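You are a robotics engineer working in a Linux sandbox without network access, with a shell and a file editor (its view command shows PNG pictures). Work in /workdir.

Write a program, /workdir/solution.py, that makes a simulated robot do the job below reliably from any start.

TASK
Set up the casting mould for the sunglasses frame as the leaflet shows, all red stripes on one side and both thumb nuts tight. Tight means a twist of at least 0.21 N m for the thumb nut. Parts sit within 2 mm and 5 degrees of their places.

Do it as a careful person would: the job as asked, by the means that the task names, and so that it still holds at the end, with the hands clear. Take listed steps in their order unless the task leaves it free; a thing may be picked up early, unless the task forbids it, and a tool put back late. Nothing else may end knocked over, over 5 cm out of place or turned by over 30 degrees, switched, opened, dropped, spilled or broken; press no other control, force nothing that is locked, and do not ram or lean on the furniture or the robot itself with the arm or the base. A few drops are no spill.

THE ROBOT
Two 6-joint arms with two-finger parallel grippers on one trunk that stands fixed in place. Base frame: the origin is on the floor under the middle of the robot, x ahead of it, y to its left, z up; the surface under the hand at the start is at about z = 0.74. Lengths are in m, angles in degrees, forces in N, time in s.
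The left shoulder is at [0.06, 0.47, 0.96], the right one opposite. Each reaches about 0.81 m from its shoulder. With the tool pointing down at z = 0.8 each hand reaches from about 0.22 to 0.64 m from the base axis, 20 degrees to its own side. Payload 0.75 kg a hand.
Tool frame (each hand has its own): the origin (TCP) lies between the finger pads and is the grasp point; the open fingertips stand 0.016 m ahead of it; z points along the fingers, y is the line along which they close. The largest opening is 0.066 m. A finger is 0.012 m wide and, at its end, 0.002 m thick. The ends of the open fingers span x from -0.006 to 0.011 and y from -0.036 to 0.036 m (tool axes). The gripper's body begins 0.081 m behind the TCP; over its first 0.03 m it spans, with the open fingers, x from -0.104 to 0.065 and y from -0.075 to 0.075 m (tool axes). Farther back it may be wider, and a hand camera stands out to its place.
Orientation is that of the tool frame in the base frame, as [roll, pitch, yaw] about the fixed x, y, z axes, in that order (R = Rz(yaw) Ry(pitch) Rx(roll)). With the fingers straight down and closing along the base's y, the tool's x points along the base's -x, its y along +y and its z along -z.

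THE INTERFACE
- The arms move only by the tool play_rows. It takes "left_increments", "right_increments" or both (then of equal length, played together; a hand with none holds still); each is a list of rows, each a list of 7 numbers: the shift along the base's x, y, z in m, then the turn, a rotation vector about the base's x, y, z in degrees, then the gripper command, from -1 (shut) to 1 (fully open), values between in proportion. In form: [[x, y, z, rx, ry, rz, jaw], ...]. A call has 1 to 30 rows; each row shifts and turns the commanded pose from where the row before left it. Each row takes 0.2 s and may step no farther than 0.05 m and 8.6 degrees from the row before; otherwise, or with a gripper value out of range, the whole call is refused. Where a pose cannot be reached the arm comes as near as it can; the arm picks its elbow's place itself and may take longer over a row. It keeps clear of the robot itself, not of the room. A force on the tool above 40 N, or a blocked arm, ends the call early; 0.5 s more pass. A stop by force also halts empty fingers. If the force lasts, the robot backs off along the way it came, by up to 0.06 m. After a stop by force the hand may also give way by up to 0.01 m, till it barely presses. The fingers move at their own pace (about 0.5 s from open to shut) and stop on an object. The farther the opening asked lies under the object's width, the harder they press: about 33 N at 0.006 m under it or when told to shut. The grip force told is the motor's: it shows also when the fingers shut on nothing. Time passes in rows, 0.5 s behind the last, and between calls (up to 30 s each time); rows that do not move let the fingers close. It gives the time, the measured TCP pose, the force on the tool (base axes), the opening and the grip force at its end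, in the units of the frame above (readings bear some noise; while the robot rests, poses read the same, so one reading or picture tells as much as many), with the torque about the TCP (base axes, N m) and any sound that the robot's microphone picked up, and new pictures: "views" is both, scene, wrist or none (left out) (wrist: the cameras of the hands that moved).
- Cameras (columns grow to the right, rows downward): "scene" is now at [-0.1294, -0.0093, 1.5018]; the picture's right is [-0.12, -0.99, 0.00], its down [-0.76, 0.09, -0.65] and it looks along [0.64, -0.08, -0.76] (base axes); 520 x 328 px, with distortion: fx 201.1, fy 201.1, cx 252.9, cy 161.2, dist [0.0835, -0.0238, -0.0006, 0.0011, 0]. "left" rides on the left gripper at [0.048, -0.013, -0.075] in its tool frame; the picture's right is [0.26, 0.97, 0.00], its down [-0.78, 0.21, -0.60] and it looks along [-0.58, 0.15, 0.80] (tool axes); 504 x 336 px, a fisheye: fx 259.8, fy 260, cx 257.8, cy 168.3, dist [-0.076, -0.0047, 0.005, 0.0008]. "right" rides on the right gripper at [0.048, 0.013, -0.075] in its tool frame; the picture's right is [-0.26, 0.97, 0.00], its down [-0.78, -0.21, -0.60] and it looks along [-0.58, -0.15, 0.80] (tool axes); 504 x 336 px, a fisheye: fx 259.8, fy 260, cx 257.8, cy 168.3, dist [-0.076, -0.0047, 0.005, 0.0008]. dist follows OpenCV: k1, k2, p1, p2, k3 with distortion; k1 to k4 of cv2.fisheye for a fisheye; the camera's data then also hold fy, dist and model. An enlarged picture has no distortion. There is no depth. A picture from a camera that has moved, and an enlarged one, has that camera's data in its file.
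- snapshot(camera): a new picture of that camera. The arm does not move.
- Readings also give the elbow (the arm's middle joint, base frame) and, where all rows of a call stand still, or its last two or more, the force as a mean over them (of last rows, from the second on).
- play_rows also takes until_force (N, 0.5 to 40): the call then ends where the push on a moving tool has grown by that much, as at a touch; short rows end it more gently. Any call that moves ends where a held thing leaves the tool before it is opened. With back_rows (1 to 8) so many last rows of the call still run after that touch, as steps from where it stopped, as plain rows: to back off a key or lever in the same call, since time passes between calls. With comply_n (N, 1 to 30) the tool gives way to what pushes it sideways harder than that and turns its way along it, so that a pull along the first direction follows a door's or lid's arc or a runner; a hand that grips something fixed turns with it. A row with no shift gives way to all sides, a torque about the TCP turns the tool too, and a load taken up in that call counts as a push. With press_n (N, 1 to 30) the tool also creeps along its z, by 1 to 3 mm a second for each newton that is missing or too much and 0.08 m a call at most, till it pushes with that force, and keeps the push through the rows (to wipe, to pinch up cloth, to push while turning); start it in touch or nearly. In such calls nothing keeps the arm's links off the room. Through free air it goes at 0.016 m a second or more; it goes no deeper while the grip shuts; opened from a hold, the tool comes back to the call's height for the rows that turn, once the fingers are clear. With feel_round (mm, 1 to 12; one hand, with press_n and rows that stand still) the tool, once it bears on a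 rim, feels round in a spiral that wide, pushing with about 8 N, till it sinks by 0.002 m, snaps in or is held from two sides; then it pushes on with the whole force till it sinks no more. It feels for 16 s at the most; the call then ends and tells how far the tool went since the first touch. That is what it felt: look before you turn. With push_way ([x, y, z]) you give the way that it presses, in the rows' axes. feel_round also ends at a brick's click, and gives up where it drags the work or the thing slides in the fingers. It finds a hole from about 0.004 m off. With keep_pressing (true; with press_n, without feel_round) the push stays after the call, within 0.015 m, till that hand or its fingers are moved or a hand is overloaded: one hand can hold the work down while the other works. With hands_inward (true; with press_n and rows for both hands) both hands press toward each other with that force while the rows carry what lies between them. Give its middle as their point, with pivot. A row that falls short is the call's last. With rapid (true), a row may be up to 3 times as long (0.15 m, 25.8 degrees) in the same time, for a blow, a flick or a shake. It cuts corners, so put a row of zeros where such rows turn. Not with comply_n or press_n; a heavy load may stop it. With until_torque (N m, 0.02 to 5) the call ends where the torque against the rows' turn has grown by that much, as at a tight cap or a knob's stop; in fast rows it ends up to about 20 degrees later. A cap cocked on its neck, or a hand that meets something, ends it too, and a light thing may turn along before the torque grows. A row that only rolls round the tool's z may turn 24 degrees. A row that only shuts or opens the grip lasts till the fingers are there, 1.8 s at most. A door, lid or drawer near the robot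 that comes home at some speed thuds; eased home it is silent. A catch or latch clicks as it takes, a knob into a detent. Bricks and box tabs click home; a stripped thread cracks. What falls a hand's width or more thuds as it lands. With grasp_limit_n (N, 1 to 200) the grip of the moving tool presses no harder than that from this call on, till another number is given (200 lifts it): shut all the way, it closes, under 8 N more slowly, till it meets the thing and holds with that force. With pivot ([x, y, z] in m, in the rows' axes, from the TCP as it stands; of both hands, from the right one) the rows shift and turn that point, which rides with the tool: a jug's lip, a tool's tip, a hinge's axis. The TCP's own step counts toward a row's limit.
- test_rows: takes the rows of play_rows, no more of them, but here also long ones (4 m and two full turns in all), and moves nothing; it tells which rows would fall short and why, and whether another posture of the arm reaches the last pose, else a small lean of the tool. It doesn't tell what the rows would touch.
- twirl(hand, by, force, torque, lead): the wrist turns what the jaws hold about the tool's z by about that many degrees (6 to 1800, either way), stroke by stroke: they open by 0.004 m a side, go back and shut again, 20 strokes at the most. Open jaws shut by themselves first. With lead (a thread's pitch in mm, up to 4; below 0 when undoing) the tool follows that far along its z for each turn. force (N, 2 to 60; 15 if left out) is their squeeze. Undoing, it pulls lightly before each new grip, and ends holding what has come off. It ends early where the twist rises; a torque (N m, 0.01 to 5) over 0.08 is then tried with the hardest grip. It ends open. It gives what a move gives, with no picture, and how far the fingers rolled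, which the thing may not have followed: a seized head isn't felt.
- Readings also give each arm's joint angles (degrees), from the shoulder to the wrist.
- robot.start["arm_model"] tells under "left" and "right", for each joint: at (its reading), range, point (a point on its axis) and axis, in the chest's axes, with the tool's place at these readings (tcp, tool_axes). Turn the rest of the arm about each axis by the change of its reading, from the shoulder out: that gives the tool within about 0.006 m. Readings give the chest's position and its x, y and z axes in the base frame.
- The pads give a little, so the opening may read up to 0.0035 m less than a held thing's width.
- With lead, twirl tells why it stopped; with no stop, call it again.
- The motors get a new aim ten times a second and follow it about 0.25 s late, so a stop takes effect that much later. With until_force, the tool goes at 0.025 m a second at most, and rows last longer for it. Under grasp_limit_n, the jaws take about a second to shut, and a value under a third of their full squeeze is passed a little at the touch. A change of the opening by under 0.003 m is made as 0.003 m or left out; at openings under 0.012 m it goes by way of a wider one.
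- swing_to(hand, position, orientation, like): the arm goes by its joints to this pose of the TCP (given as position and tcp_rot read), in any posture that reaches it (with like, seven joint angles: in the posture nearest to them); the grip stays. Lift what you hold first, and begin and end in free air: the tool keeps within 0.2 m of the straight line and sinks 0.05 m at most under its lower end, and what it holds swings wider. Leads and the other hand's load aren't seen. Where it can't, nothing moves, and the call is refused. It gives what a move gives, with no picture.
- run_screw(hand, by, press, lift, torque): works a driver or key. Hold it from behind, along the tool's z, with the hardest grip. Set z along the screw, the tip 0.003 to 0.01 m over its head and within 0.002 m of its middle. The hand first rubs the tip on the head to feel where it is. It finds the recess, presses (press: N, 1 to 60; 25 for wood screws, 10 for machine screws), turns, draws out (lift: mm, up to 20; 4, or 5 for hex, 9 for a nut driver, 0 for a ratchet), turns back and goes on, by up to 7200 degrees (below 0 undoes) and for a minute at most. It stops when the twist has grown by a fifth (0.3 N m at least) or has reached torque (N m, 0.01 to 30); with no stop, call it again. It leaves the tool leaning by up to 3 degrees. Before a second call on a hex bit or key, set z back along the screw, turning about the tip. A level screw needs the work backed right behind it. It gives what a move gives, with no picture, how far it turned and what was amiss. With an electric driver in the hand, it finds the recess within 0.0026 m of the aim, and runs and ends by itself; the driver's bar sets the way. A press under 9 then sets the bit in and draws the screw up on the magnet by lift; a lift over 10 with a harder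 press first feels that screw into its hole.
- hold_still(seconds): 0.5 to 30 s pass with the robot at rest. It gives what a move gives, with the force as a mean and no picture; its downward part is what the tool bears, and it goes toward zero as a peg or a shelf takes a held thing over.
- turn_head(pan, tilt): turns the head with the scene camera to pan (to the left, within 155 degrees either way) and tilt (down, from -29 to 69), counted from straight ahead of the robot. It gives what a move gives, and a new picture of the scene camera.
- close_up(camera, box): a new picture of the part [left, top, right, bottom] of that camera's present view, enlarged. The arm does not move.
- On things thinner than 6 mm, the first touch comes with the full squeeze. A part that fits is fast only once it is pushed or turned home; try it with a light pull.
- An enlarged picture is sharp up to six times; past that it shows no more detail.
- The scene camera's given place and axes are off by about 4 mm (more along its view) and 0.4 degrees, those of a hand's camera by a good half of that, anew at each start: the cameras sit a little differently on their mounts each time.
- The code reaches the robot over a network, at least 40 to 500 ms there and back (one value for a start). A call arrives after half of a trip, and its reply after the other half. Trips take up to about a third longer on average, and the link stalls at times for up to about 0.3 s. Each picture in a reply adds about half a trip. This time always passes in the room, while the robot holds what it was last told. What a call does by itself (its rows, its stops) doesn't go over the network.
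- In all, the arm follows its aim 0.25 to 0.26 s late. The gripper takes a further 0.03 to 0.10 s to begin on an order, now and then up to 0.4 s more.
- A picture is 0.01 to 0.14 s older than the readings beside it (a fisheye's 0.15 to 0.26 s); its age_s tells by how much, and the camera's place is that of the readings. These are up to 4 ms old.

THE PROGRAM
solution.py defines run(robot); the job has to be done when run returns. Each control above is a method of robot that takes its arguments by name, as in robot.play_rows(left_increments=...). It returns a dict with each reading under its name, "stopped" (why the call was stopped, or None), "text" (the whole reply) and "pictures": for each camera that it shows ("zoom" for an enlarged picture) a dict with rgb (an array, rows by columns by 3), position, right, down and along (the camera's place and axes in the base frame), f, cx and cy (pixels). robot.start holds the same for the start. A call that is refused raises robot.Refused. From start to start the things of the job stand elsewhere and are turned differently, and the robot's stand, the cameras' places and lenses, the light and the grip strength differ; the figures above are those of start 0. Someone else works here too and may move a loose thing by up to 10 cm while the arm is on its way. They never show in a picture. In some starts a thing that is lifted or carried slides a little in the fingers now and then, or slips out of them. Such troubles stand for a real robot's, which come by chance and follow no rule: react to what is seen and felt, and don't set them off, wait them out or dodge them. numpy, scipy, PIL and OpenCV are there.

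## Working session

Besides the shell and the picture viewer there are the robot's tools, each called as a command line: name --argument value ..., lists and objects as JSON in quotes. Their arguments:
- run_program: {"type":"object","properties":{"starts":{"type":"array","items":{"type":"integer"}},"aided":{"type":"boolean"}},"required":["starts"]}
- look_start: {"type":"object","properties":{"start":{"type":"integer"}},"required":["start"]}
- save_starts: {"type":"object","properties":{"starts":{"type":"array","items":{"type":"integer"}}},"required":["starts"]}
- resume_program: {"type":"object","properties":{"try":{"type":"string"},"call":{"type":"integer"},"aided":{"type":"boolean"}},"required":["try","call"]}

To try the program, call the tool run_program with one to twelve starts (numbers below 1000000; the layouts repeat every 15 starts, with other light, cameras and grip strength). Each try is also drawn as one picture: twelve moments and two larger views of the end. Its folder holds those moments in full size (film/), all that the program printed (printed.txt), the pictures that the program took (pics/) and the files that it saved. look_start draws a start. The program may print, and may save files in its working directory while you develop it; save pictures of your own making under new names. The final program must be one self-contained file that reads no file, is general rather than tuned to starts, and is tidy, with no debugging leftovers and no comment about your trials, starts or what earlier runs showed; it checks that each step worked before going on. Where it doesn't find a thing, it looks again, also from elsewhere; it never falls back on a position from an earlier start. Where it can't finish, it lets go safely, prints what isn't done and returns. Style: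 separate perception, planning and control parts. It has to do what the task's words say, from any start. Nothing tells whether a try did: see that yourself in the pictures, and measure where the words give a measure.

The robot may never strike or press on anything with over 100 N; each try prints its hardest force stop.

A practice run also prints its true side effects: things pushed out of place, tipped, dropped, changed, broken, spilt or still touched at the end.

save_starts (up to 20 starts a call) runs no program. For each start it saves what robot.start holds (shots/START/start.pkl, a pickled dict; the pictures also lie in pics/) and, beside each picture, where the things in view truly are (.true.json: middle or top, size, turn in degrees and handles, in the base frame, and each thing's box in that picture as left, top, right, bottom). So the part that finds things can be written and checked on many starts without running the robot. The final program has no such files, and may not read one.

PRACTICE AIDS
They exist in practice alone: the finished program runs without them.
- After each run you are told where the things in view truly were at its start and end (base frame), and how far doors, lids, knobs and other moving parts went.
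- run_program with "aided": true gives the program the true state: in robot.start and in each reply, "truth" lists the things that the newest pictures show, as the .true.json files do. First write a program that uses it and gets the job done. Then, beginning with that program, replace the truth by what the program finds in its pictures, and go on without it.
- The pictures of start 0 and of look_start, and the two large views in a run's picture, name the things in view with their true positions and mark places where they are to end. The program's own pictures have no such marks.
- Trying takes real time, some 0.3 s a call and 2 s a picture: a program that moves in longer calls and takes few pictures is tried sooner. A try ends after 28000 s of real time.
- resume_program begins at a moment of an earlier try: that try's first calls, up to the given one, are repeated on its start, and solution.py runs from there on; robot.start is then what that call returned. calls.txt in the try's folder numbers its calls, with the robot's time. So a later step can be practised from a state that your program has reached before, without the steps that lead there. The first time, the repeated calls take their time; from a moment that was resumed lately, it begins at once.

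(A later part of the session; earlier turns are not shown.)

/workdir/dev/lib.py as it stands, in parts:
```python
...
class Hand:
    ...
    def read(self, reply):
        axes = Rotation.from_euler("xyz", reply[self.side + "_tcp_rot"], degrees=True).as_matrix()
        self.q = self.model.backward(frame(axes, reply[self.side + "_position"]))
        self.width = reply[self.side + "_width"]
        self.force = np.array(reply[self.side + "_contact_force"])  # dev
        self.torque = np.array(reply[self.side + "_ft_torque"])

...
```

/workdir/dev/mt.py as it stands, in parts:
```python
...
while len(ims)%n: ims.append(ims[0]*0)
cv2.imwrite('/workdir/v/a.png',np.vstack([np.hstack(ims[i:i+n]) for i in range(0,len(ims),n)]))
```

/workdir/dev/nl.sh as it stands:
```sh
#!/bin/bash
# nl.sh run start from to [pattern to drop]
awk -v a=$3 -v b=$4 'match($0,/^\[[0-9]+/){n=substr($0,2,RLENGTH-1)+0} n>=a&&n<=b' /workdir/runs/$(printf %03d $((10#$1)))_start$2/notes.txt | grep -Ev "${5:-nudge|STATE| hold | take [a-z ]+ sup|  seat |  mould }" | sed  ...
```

```bash
cd /workdir; a=$(grep -m1 "step  11" runs/041_start221/notes.txt | sed -E 's/^\[([0-9]+).*/\1/'); W=150 dev/nl.sh 41 221 $a $((a+200)) 'nudge|STATE| step | carry ' | uniq -f1 | head -120
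```

```text
673 fit sight_mould mm [0.16 0.38 -0.23] deg [0.17 -0.25 -0.27] sup 0.81 n 2296
673 fit measure mm [0.29 -0.16 0.8] deg [-0.43 -0.05 0.02] sup 0.79 n 3759
673 seat cover plate side 0.4 high 0.5..1.1 lean 0.4 sup 0.79 n 3759 2
673 plan clamp bar left cost 3.72 w18 final True lean 39>39 q [-59. 51. 69. 8. 19. -147.] end [415. -92. 780.]
676 fit pinch mm [-3.48 -4.92 0.13] deg [-0.04 -0.7 0.87] sup 0.65 n 1883
682 pinch [0.45 0.62 0.5] [0.31 0.09 0.26]
686 fit check_hold mm [-4.48 -0.29 1.19] deg [-2.85 -0.06 -1.57] sup 0.75 n 1562
686 fit check_hold mm [-5.79 -0.24 1.14] deg [-2.78 0.21 -1.54] sup 0.76 n 1552
686 fit check_hold mm [0.01 0.01 -0.12] deg [1.08 -0.3 0.75] sup 0.76 n 1581
686 replan clamp bar left cost 0.80 w18 final True lean 30>30 q [-53. 58. 50. -21. 45. -130.] end [415. -92. 780.]
690 fit check_hold mm [5.25 0.1 -3.52] deg [1.02 0.91 0.58] sup 0.66 n 1271
690 fit check_hold mm [9.71 -0.25 -4.05] deg [-1.53 0.35 -0.92] sup 0.73 n 1243
690 fit sight_mould mm [0.06 -0.52 -0.74] deg [0.15 -0.07 0.06] sup 0.67 n 3027
698 near [0.56 -0.53 4.99] [-0.52 -0.35 0.11]
699 sink [0.27 -0.63 30.3] [-0.43 -0.27 -0.15]
700 bear 0.7 3 [0.36 -0.83 29.4] [-0.42 -0.18 -0.1]
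701 bear 1.3 3 [0.13 -0.6 29.38] [-0.31 -0.02 -0.1]
702 bear 0.7 7 [0.14 -0.47 29.36] [-0.2 0.06 -0.05]
703 bear 2 3 [-0.36 -0.11 29.03] [0.03 0.3 0.1]
704 bear 2.8 3 [-0.4 0.09 28.93] [0.03 0.38 0.05]
705 bear 0.7 14 [-0.39 0.12 28.61] [0.14 0.46 0.11]
705 TROUBLE the clamp bar does not go into its place
708 replan clamp bar left cost 1.25 w18 final True lean 30>30 q [-53. 57. 54. -20. 42. -129.] end [415. -93. 780.]
713 fit check_hold mm [0.9 0.03 0.02] deg [0.19 1.45 -0.45] sup 0.73 n 1225
713 fit check_hold mm [0.97 0.02 0.02] deg [0.19 1.42 -0.45] sup 0.73 n 1228
713 fit sight_mould mm [-4.67 5.06 -0.07] deg [0.13 -0.75 0.25] sup 0.68 n 3213
721 near [1.08 -0.21 4.32] [-0.74 -0.47 0.11]
722 sink [1.24 -1.01 33.52] [-0.76 -0.73 0.06]
723 bear 0.7 3 [-0.22 -0.28 32.33] [-0.22 -0.35 0.02]
724 bear 1.3 3 [-1.87 1.28 28.72] [0.41 -0.05 0.03]
725 bear 0.7 7 [-1.73 1.12 28.77] [0.23 0.23 0.08]
726 bear 2 3 [-1.65 1.16 28.74] [0.33 0.13 0.24]
727 bear 2.8 3 [-1.6 1.03 28.77] [0.24 0.32 0.24]
728 bear 0.7 14 [-1.51 0.98 28.73] [0.45 0.39 0.19]
728 TROUBLE the clamp bar does not go into its place
731 replan clamp bar left cost 1.73 w18 final True lean 29>29 q [-54. 56. 56. -18. 42. -130.] end [410. -88. 780.]
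733 STOPPED play_rows stopped in row 4 (left hand): the held thing left the tool; the commanded pose is now the measured one
733 SOUND ['heard: thud, thud']
733 TROUBLE the left arm was stopped: stopped in row 4 (left hand): the held thing left the tool; the commanded pose is now the measured one
744 fit search_plate mm [5.86 -8.61 -3.74] deg [15.65 0.19 0.14] sup 0.61 n 2946
751 fit search_plate mm [-3.93 3.37 15.13] deg [11.34 -0.65 -1.46] sup 0.64 n 1586
751 TROUBLE the clamp bar lies where no hand can take it
763 fit search_plate mm [7.27 -12.95 -9.47] deg [-18.53 -0.11 -0.01] sup 0.73 n 1266
770 fit search_plate mm [-1.01 -6.63 2.47] deg [11.1 0.96 0.34] sup 0.57 n 2785
770 plan clamp bar right cost 3.47 w18 final True lean 30>19 q [54. 38. 87. -23. 45. -22.] end [410. -88. 780.]
773 fit pinch mm [-1.2 2.28 2.26] deg [1.32 0.7 1.29] sup 0.53 n 1437
783 STOPPED play_rows stopped in row 3 (right hand): the force on the tool passed its limit at 40 N (the readings are from after the stop); the comman
783 TROUBLE the right arm was stopped: stopped in row 3 (right hand): the force on the tool passed its limit at 40 N (the readings are from after the 
787 plan clamp bar right cost 3.56 w18 final True lean 32>24 q [58. 47. 71. -28. 67. -19.] end [410. -88. 780.]
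790 fit pinch mm [-0.63 -4.05 1.23] deg [3.31 1.27 2.67] sup 0.56 n 1310
799 STOPPED play_rows stopped in row 6 (right hand): the force on the tool passed its limit at 40 N (the readings are from after the stop); the comman
799 TROUBLE the right arm was stopped: stopped in row 6 (right hand): the force on the tool passed its limit at 40 N (the readings are from after the 
803 plan clamp bar left cost 3.86 w18 final True lean 36>35 q [-57. 52. 66. -5. 26. 42.] end [410. -88. 780.]
807 fit pinch mm [-3.66 2.13 -3.72] deg [-4.33 -1.77 -3.81] sup 0.66 n 955
818 pinch [-2.05 -1.61 -0.28] [0.28 0.37 0.09]
819 TROUBLE the fingers missed the clamp bar
833 fit search_plate mm [0.08 0.83 5.17] deg [5.65 0.61 0.34] sup 0.61 n 1679
833 TROUBLE the clamp bar lies where no hand can take it
844 fit search_plate mm [-11.52 -5.47 -4.05] deg [15.3 0.1 -0.] sup 0.58 n 2068
851 fit search_plate mm [-1.06 6.54 2.96] deg [3.68 -0.17 -0.48] sup 0.61 n 1488
858 fit search_plate mm [3.45 3.56 4.46] deg [5.57 -0.57 -0.05] sup 0.57 n 1516
858 TROUBLE no clamp bar is to be seen
869 fit search_plate mm [-3.49 6.98 3.21] deg [6.1 -0.16 -0.24] sup 0.68 n 1843
```

```bash
cd /workdir && a=$(grep -m1 "step  11" runs/041_start236/notes.txt | sed -E 's/^\[([0-9]+).*/\1/'); W=150 dev/nl.sh 41 236 $a $((a+150)) 'nudge|STATE| step | carry ' | uniq -f1 | head -90
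```

```text
923 fit sight_mould mm [0.78 -0.75 -0.12] deg [0.11 -0.37 -0.04] sup 0.75 n 2875
923 fit measure mm [-0.16 -1.15 0.43] deg [-0.51 0.1 -0.] sup 0.79 n 3731
923 seat cover plate side 1.2 high -0.0..0.9 lean 0.5 sup 0.79 n 3731 2
923 plan clamp bar left cost 3.83 w18 final True lean 38>39 q [-58. 51. 69. 5. 19. -144.] end [419. -90. 780.]
926 fit pinch mm [-0.92 0.66 1.42] deg [-0.1 -0.62 -0.55] sup 0.69 n 1889
931 pinch [-0.67 -0.14 -1.38] [0.1 0.5 -0.36]
935 fit check_hold mm [-1.96 -0.51 0.18] deg [-3.44 0.54 -2.16] sup 0.74 n 1566
935 fit check_hold mm [-2.43 -0.49 0.09] deg [-3.56 0.7 -2.24] sup 0.75 n 1566
935 fit check_hold mm [0.17 -0.35 -0.03] deg [4.22 0.31 2.6] sup 0.71 n 1592
935 replan clamp bar left cost 0.82 w18 final True lean 30>30 q [-53. 59. 50. -21. 45. -129.] end [419. -90. 780.]
939 fit check_hold mm [4.31 0.12 -2.41] deg [-0.28 0.02 -0.12] sup 0.69 n 1282
939 fit check_hold mm [7.02 -0.1 -3.07] deg [-1.18 0.28 -0.66] sup 0.73 n 1249
939 fit sight_mould mm [-0.16 0.67 -1.33] deg [-0.21 -0.27 -0.16] sup 0.67 n 3040
947 near [2.13 -1.3 5.45] [-0.62 -0.5 0.2]
948 sink [1.79 -1.23 35.5] [-0.7 -0.14 -0.01]
949 bear 0.7 3 [1.49 -0.45 35.75] [-0.39 -0.08 -0.06]
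950 bear 1.3 3 [1.71 0.41 35.71] [-0.17 0.06 0.15]
951 bear 0.7 7 [1.82 0.83 35.69] [-0.07 0.06 0.15]
952 bear 2 3 [1.63 1.43 35.59] [-0.06 0.05 0.25]
953 bear 2.8 3 [1.8 1.73 35.4] [-0.07 0.06 0.14]
954 bear 0.7 14 [2.31 14.27 6.24] [2.93 1.23 0.07]
955 home [2.65 9.16 5.69] [2.19 1.12 -0.46]
961 fit sight_mould mm [-4.78 0.32 0.37] deg [0.06 -1.36 1.03] sup 0.74 n 4897
961 fit measure mm [0.57 -1.17 -0.22] deg [1.39 3.98 -3.59] sup 0.52 n 1397
961 seat clamp bar side 8.2 high -8.1..7.6 lean 4.2 sup 0.52 n 1397 2
964 fit sight_mould mm [1.66 0.34 -0.8] deg [-0.15 -1.36 -0.09] sup 0.65 n 6168
964 fit measure mm [0.07 -0.96 8.75] deg [-0.69 0.67 -3.51] sup 0.49 n 2971
964 seat clamp bar side 7.7 high 7.4..10.1 lean 1.0 sup 0.49 n 2971 4
967 fit sight_mould mm [0.29 -0.56 -0.57] deg [0.2 -0.74 0.2] sup 0.62 n 6650
967 fit sight_mould mm [0.28 -0.54 -0.48] deg [0.21 -0.66 0.2] sup 0.62 n 6634
967 fit measure mm [-0.3 -0.26 7.34] deg [-2.63 2.26 -2.49] sup 0.47 n 4761
967 seat clamp bar side 5.2 high 2.8..11.9 lean 3.5 sup 0.47 n 4761 6
970 fit sight_mould mm [-0.04 0.3 0.24] deg [0.18 -0.11 -0.15] sup 0.57 n 5306
970 fit sight_mould mm [0. 0.17 0.13] deg [0.21 -0.19 -0.12] sup 0.57 n 5313
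970 fit measure mm [-0.39 0.01 7.] deg [-1.87 2.2 -2.42] sup 0.49 n 6773
970 seat clamp bar side 5.0 high 2.6..11.4 lean 2.9 sup 0.49 n 6773 8
970 TROUBLE the clamp bar does not sit right
972 aside clamp bar left cost 1.24 w18 final True lean 38>40 q [-14. 44. 89. -48. 58. -58.] end [475. 225. 760.]
976 fit pinch mm [-3.58 1.01 -0.71] deg [-0.72 1.23 -1.04] sup 0.46 n 1858
981 pinch [0.5 0.13 -1.36] [0.18 0.25 0.22]
982 TROUBLE the fingers missed the clamp bar
989 fit sight_mould mm [-1.74 -0.4 0.5] deg [0.12 -1.05 0.08] sup 0.76 n 5445
989 fit measure mm [-0. -0.78 0.37] deg [5.61 2.96 -2.3] sup 0.35 n 1790
989 seat clamp bar side 5.7 high -6.3..7.0 lean 6.3 sup 0.35 n 1790 2
993 fit sight_mould mm [1.45 0.09 0.75] deg [0.34 -0.43 0.03] sup 0.69 n 6266
993 fit measure mm [0.09 -1.05 0.24] deg [-20.4 3.32 -3.22] sup 0.46 n 3603
993 seat clamp bar side 9.3 high -8.4..8.4 lean 20.2 sup 0.46 n 3603 4
996 fit sight_mould mm [0.44 0.14 -0.41] deg [0.07 -0.02 -0.12] sup 0.63 n 6663
996 fit sight_mould mm [0.44 0.13 -0.43] deg [0.06 -0.03 -0.13] sup 0.63 n 6654
996 fit measure mm [-0.25 -1.16 1.43] deg [-15.38 4.48 -2.45] sup 0.44 n 5395
996 seat clamp bar side 7.2 high -8.9..11.5 lean 15.8 sup 0.44 n 5395 6
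999 fit sight_mould mm [-0.54 -1.23 0.02] deg [0.08 -1.07 0.1] sup 0.71 n 5025
999 fit measure mm [-0.6 -2.2 3.99] deg [-15.56 6.38 -1.19] sup 0.41 n 6844
999 seat clamp bar side 6.5 high -10.3..17.9 lean 16.6 sup 0.41 n 6844 8
999 fit measure mm [4.31 0.74 -3.61] deg [-15.57 0.16 -4.73] sup 0.44 n 6350
999 seat clamp bar side 12.8 high -7.2..-0.3 lean 15.4 sup 0.44 n 6350 8
999 TROUBLE the clamp bar is not to be seen in its place
1010 fit search_plate mm [-1.01 9.15 -8.22] deg [-1.76 -2.07 3.76] sup 0.70 n 379
1017 fit search_plate mm [1.72 -2.6 -3.23] deg [-0.22 1.27 1.1] sup 0.58 n 28
1024 fit search_plate mm [10.53 8.75 -6.73] deg [-5.71 -1.76 4.21] sup 0.75 n 574
1024 TROUBLE no clamp bar is to be seen
1036 fit search_plate mm [6.65 -6.19 2.47] deg [-2.4 -3.92 5.8] sup 0.67 n 561
1043 fit search_plate mm [1.67 -0.77 -3.76] deg [0.21 1.51 1.1] sup 0.56 n 39
1050 fit search_plate mm [2.18 9.13 -7.84] deg [2.45 1.4 4.34] sup 0.61 n 647
1050 TROUBLE no clamp bar is to be seen
1061 fit search_plate mm [-0.84 9.15 -7.03] deg [-2.77 2.42 4.31] sup 0.68 n 893
1068 fit search_plate mm [1.54 -1.62 -3.34] deg [-0.09 1.52 0.58] sup 0.60 n 39
```

```bash
cd /workdir/dev && python3 - <<'E'
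import cv2,numpy as np
fs=['221/dbg_0676_pinch','221/dbg_0686_check_hold','221/dbg_0690_check_hold','236/dbg_0935_check_hold','236/dbg_0939_check_hold','221/dbg_0713_check_hold']
ims=[cv2.imread('/workdir/runs/041_start'+f+'.jpg') for f in fs];print([i.shape for i in ims])
t=[cv2.resize(i[:336,:504],None,fx=1.3,fy=1.3) for i in ims]
for a,f in zip(t,fs): cv2.putText(a,f,(5,15),0,.5,(0,255,255),1)
cv2.imwrite('/workdir/v/a.png',np.vstack([np.hstack(t[k:k+2]) for k in (0,2,4)]))
E
sed -n '/^def align/,/^class Calib/p' ../src/d_vision.py
```

```text
[(504, 1008, 3), (504, 1008, 3), (504, 1008, 3), (504, 1008, 3), (504, 1008, 3), (504, 1008, 3)]
def align(pictures, bodies, anchor, spread, reaches, others=(), local=np.eye(4)):
    """The rigid motion of the bodies, from a first guess on, that lays their edges on those in the pictures.

    `spread` is how far they may be off, along and about the axes of `anchor`.
    `reaches` are the distances in pixels within which edges are sought, round by round.
    """
    prior = np.diag(1 / np.square(spread))
    for reach in reaches:
        now = anchor @ local
        moved = [(solid, now @ inverse(anchor) @ pose) for solid, pose in bodies]
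        rows = []
        for picture in pictures:
            points, pixels, normals = picture.edge_points(moved, others, apart=max(3, reach / 2))
            if len(points):
                probes = picture.pixels(points[:, None] + 1e-5 * now[:3, :3].T) - pixels[:, None]
                slide = (probes * normals[:, None]).sum(-1) / 1e-5
                turn = np.cross(apply(inverse(now), points), slide)
                rows.append((np.c_[slide, turn], *picture.steps_across(pixels, normals, reach)))
        if not rows:
            return Match(np.eye(4), np.zeros((6, 6)), 0.0, 0)
        jacobian, offsets, strengths = map(np.concatenate, zip(*rows))
        step = np.zeros(6)
        for sigma in np.geomspace(reach / 1.5, max(reach / 6, 0.7), 7):
            weights = strengths * np.exp(-0.5 * ((offsets - (jacobian @ step)[:, None]) / sigma) ** 2)
            total = weights.sum(1)
            targets, trust = (weights * offsets).sum(1) / (total + 1e-9), total / (total + 2)
            weighted = jacobian.T * trust / (4 * sigma ** 2)
            information = weighted @ jacobian
            step = np.linalg.solve(information + prior, weighted @ targets - prior @ to_twist(local))
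        local = local @ from_twist(step)
    return Match(anchor @ local @ inverse(anchor), information, trust.mean(), len(trust))


def distinct(twists, merit, apart, count):
    """The best few twists that lie apart from each other."""
    chosen = []
    while len(chosen) < count and np.isfinite(merit).any():
        chosen.append(twists[merit.argmax()])
        merit = np.where((np.abs(twists - chosen[-1]) < apart).all(1), -np.inf, merit)
    return np.array(chosen)


def scan(picture, bodies, anchor, spread, others):
    """A few rough guesses at the bodies' motion, from a random search over the whole spread."""
    points, pixels, normals = picture.edge_points(bodies, others, apart=5)
    if len(points) < 8:
        return []
    some = np.linspace(0, len(points) - 1, min(len(points), 160)).astype(int)
    points, doubled = apply(inverse(anchor), points[some]), normals[some] @ [1, 1j]
    doubled = np.c_[(doubled ** 2).real, (doubled ** 2).imag]
    levers = np.abs(picture.pixels(apply(anchor @ from_twist(np.diag(spread)), points)) - pixels[some]).mean((1, 2))
    chance = np.random.default_rng(0)
    twists, blur = chance.normal(size=(1500, 6)) * spread, max(levers.max() / 3, 1.5)
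    while True:
        tried = picture.pixels(apply(anchor @ from_twist(twists), points))
        grain = picture.sample(cv2.GaussianBlur(picture.grain, (0, 0), blur), tried)
        merit = (grain * doubled).sum(2).mean(1)
        step = spread * np.minimum(blur / (levers + 1e-9), 0.6)
        best = distinct(twists, merit * np.exp(-0.01 * ((twists / spread) ** 2).sum(1)), spread * 2 * blur / (levers + 1e-9), 6)
        if blur < 2.2:
            return list(from_twist(best[:4]))
        twists, blur = np.r_[best, np.repeat(best, 120, 0) + chance.normal(size=(120 * len(best), 6)) * step], blur / 2


def fit(pictures, bodies, anchor, spread, others=()):
    """The best match of the bodies within the spread; the first picture guides the search."""
    guesses = [np.eye(4)] + scan(pictures[0], bodies, anchor, spread, others)
    matches = [align(pictures, bodies, anchor, spread, (9, 5, 3), others, guess) for guess in guesses]
    most = max(match.count for match in matches) + 1
    return max(matches, key=lambda match: match.support * (match.count / most) ** 0.3
               - 0.002 * np.sum((to_twist(inverse(anchor) @ match.motion @ anchor) / spread) ** 2))


class Sighting:
    """Where a fixed body was seen to lie in a camera's frame, and how sure that is."""

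    def __init__(self, camera, joints, target, picture, anchor, match):
        self.camera, self.joints, self.target = camera, joints, target
        self.anchor = inverse(target.pose) @ anchor
        self.seen = inverse(picture.pose) @ match.motion @ anchor
        loose = np.diag([1 / 0.05 ** 2] * 3 + [1 / 0.3 ** 2] * 3)
        scatter = np.diag([(0.2 * MM) ** 2] * 3 + [(0.08 * DEG) ** 2] * 3)
        self.whiten = np.linalg.inv(np.linalg.cholesky(np.linalg.inv(match.information + loose) + scatter))


class Calibration:
```

View /workdir/v/a.png

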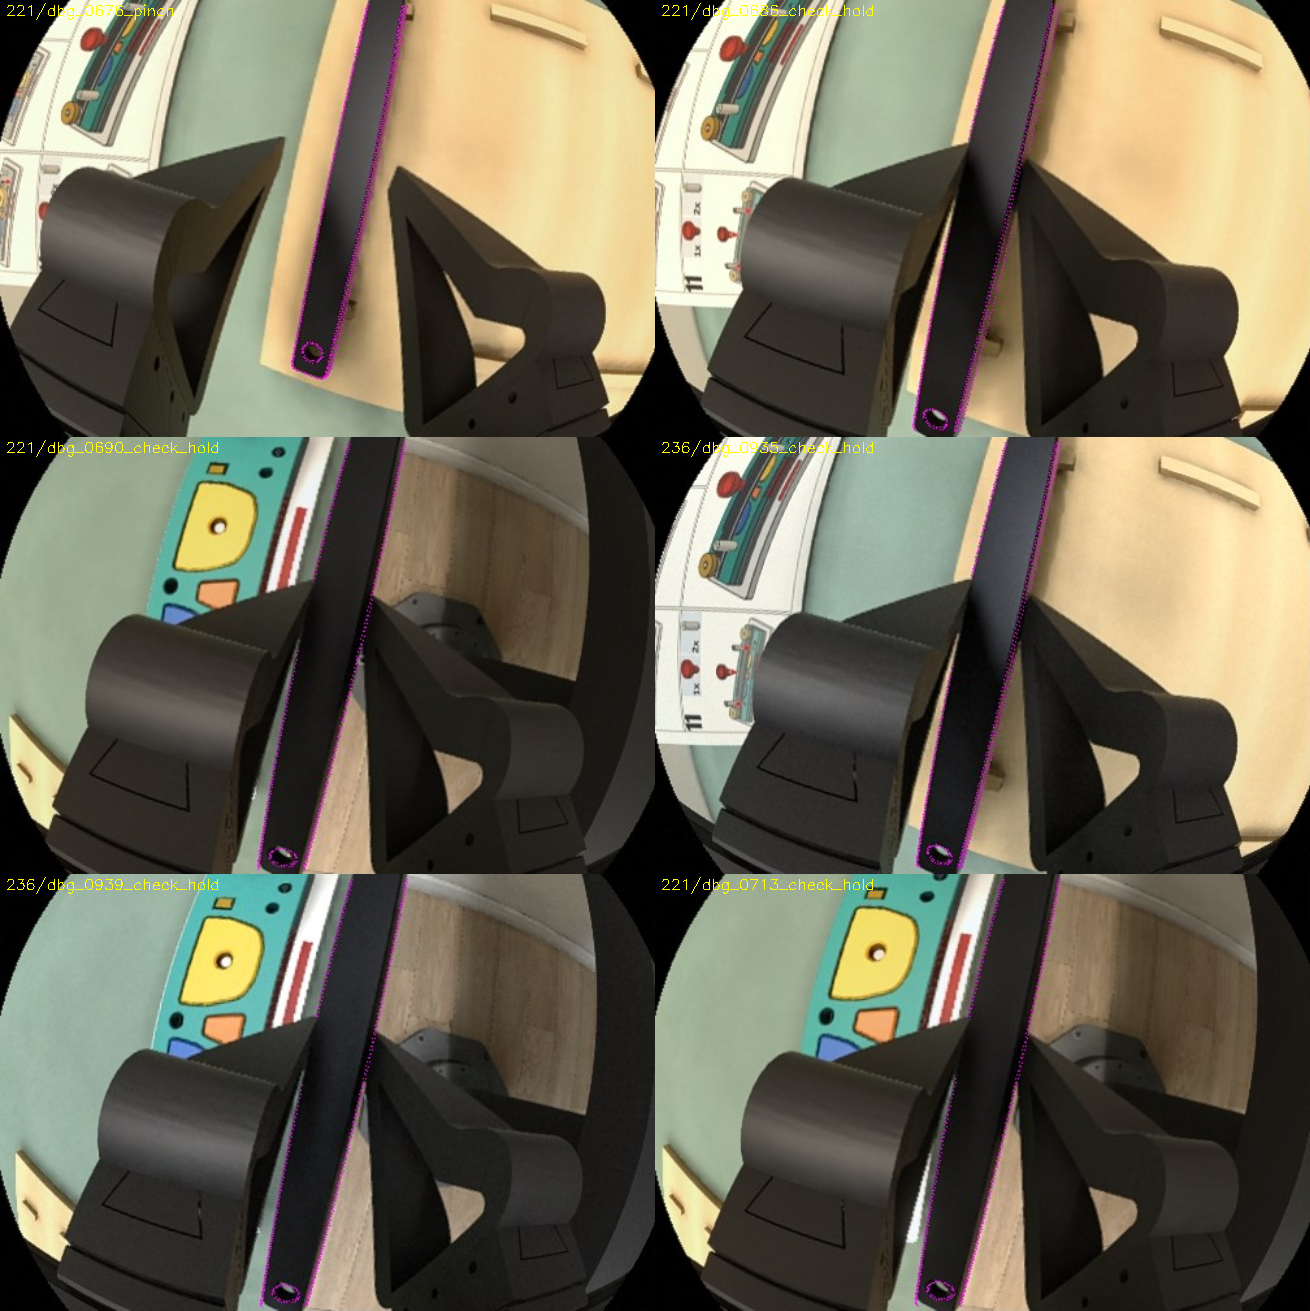

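```bash
cd /workdir/dev && cat > t8.py <<'E'
import glob,re,numpy as np
for f in sorted(glob.glob('/workdir/runs/0[2-4]*_start*/notes.txt')):
    name=f.split('/')[3]
    if int(name[:3])<29: continue
    L=open(f).read().split('\n');on=False;row=[];
    for l in L:
        t=re.sub(r'^\[[\d|]+\] *','',l)
        if re.match(r'step +11',t): on=True
        if re.match(r'step +12',t): break
        if not on: continue
        m=re.match(r'(re)?plan clamp bar (\w)\w+ cost ([\d.]+) w\d+ final (\w)\w+ lean (\d+)',t)
        if m: row.append(('|' if not m[1] else '')+'%s%s%s/%s'%(m[2],m[4],m[3][:3],m[5]))
        m=re.match(r'fit check_hold mm \[(.*?)\] deg \[(.*?)\] sup ([\d.]+)',t)
        if m: v=np.fromstring(m[1],sep=' ');row.append('%.0f:%s'%(v[0],m[3][2:]))
        m=re.match(r'(sink|bear|home) .*?\[(.*?)\]',t)
        if m and (m[1]!='sink' or not any(r.startswith('S') for r in row[-6:])): row.append({'sink':'S%.0f'%np.fromstring(m[2],sep=' ')[2],'bear':'b','home':'H'}[m[1]])
        if 'TROUBLE' in t: row.append('X')
    if row: print(name.replace('_start','/'),'L%d'%(int(name.split('start')[1])%15),' '.join(row).replace('b b','bb').replace('b b','bb')[:190])
E
python3 t8.py
```

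```text
029/11 L11 |lT3.9/27 0:74 1:75 -1:78 lT0.9/24 1:75 2:75 S27 H X |rT0.6/3 -0:75 -2:75 -1:75 rT0.6/0 0:76 -0:77 S31 bbbbbb H X rT0.6/0 0:77 -0:77 S31 bbbbb H
029/14 L14 |lT0.7/15 1:79 1:79 2:79 lT0.6/15 1:78 1:78 S26 bbb H
029/6 L6 |lT1.0/31 1:78 3:79 3:79 lT0.7/31 0:78 0:78 S23 b H
029/8 L8 |lT1.0/25 0:78 1:79 1:78 lT0.6/26 1:79 1:79 S29 bbb H
030/10 L10 |lT1.0/30 -0:78 -0:78 0:78 lT0.7/30 0:79 0:79 S30 bbbbbb S7 bb H
030/13 L13 |lT0.8/20 1:77 1:77 2:77 lT0.6/21 0:78 0:78 S27 b H
030/16 L1 |lT0.9/30 0:78 0:79 0:78 lT0.7/31 -1:76 7:74 S27 H
030/18 L3 |lT3.2/27 1:74 2:75 1:79 lT0.8/26 0:76 0:76 S28 b H
030/2 L2 |lT0.7/15 1:78 1:78 1:78 lT0.6/15 1:77 1:77 S30 bb H
030/9 L9 |lT0.7/15 1:78 1:78 1:78 lT0.6/15 0:77 0:77 S28 bbb H
031/0 L0 |lT1.4/18 2:77 3:77 3:78 lT0.6/16 0:77 -0:77 S31 bbbbbb S22 bb H
031/12 L12 |lT4.0/29 2:66 5:65 -3:75 lT1.5/28 -1:75 -1:75 S30 bbbbbbbbb S3 H X |rT0.6/2 -3:75 -6:75 -5:75 rT0.6/2 -1:80 -2:80 S31 bbbbbb X rT1.1/1 -0:80 -1:80 S30 bbb H
031/4 L4 |lT0.7/20 1:79 1:79 1:79 lT0.6/20 0:78 0:77 S25 H
031/5 L5 |lT0.7/15 1:80 1:80 1:80 lT0.6/15 0:79 0:79 S30 bb H
031/7 L7 |lT0.7/20 -1:78 -2:78 -2:78 lT0.6/20 0:77 -0:77 S29 bbb H
031/9 L9 |lT0.7/15 1:78 1:78 1:78 lT0.6/15 0:78 0:77 S27 H
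032/21 L6 |lT1.0/30 0:77 1:78 1:78 lT0.7/30 0:77 0:77 S30 b H
032/23 L8 |lT1.0/25 1:79 2:79 1:79 lT0.6/25 1:78 2:78 S27 H
032/26 L11 |lT3.3/27 1:74 2:74 1:77 lT1.0/25 1:74 1:74 S30 b H
032/29 L14 |lT0.7/16 1:80 1:80 1:80 lT0.6/16 1:79 1:79 S27 bbbbb
032/33 L3 |lT2.9/27 2:73 3:75 3:78 lT0.9/26 -0:73 -1:74 S28 bb H
032/46 L1 |lT1.0/30 1:79 1:79 1:79 lT0.7/30 0:78 0:78 S26 b H
034/105 L0 |lT1.4/18 2:77 2:77 1:78 lT0.6/16 1:77 -0:77 S33 bbbbbb X lT1.1/16 -1:78 -2:78 S32 bbbbbb S5 bbb
034/107 L2 |lT0.7/15 0:76 -0:76 -0:76 lT0.6/15 1:76 1:76 S26 H
034/109 L4 |lT0.7/20 1:77 1:78 1:78 lT0.6/20 2:76 2:76 S28 b H
034/110 L5 |lT0.7/15 0:79 -0:79 0:79 lT0.6/15 0:79 0:79 S29 bbbbbbb H
034/112 L7 |lT0.7/20 0:77 -0:78 0:79 lT0.6/19 1:78 1:78 S32 bbbbbbb
034/114 L9 |lT0.7/16 X |lT0.8/15 0:71 -2:71 -1:69 lT1.0/14 -2:69 -2:71 S30 bbbbb H
035/106 L1 |lT0.9/30 1:78 1:79 1:79 lT0.7/30 0:77 0:77 S32 bbb H
035/111 L6 |lT1.1/30 0:77 0:77 1:79 lT0.8/30 -0:76 1:78 S25 b H
035/117 L12 |lT4.3/32 -1:72 -1:73 -0:74 lT1.9/22 2:60 8:71 S29 bbbbbbbbb S7 H
035/118 L13 |lT0.7/16 1:76 1:78 1:78 lT0.6/15 1:78 1:78 S26 H
039/113 L8 |lT1.1/25 1:78 2:78 2:78 lT0.6/25 1:79 1:79 S28 H
039/116 L11 |rT0.6/10 X X X X X X X X X X X X X
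039/119 L14 |lT0.7/15 0:81 -0:80 -0:80 lT0.7/15 1:79 1:79 S30 bbbbbbbb X lT1.1/15 2:79 2:79 S27 bbbbb H
039/123 L3 |lT3.1/27 2:74 3:75 1:78 lT0.8/26 0:74 1:74 S24 H
039/124 L4 |lT0.7/20 1:78 2:79 1:78 lT0.6/21 1:77 1:77 S29 b H
039/130 L10 |lT1.0/30 1:78 2:79 1:78 lT0.7/30 -0:77 -0:77 S26 b H
041/210 L0 |lT1.4/18 1:77 1:77 1:77 lT0.6/15 0:78 -1:78 S31 bbbbbb H
041/213 L3 |lT3.1/35 1:75 1:75 -0:76 lT0.7/31 2:74 2:74 S30 bbbbbb S6 bb H
041/221 L11 |lT3.7/39 -4:75 -6:76 0:76 lT0.8/30 5:66 10:73 S30 bbbbbb X lT1.2/30 1:73 1:73 S34 bbbbbb X lT1.7/29 X X |rT3.4/30 X |rT3.5/32 X |lT3.8/36 X X X X X X X X X X X X X X X X X X
041/222 L12 |lT4.1/38 -4:73 -5:73 0:75 lT0.8/30 6:69 9:73 S30 bbbbb H
041/236 L11 |lT3.8/38 -2:74 -2:75 0:71 lT0.8/30 4:69 7:73 S36 bbbbbb H X X X X X X X X X X X X X X X X X X X X X X X X
041/237 L12 |lT3.9/38 -4:75 -5:76 0:75 lT0.7/31 0:58 9:73 S33 bbbbbbbbbbb S5 H
```

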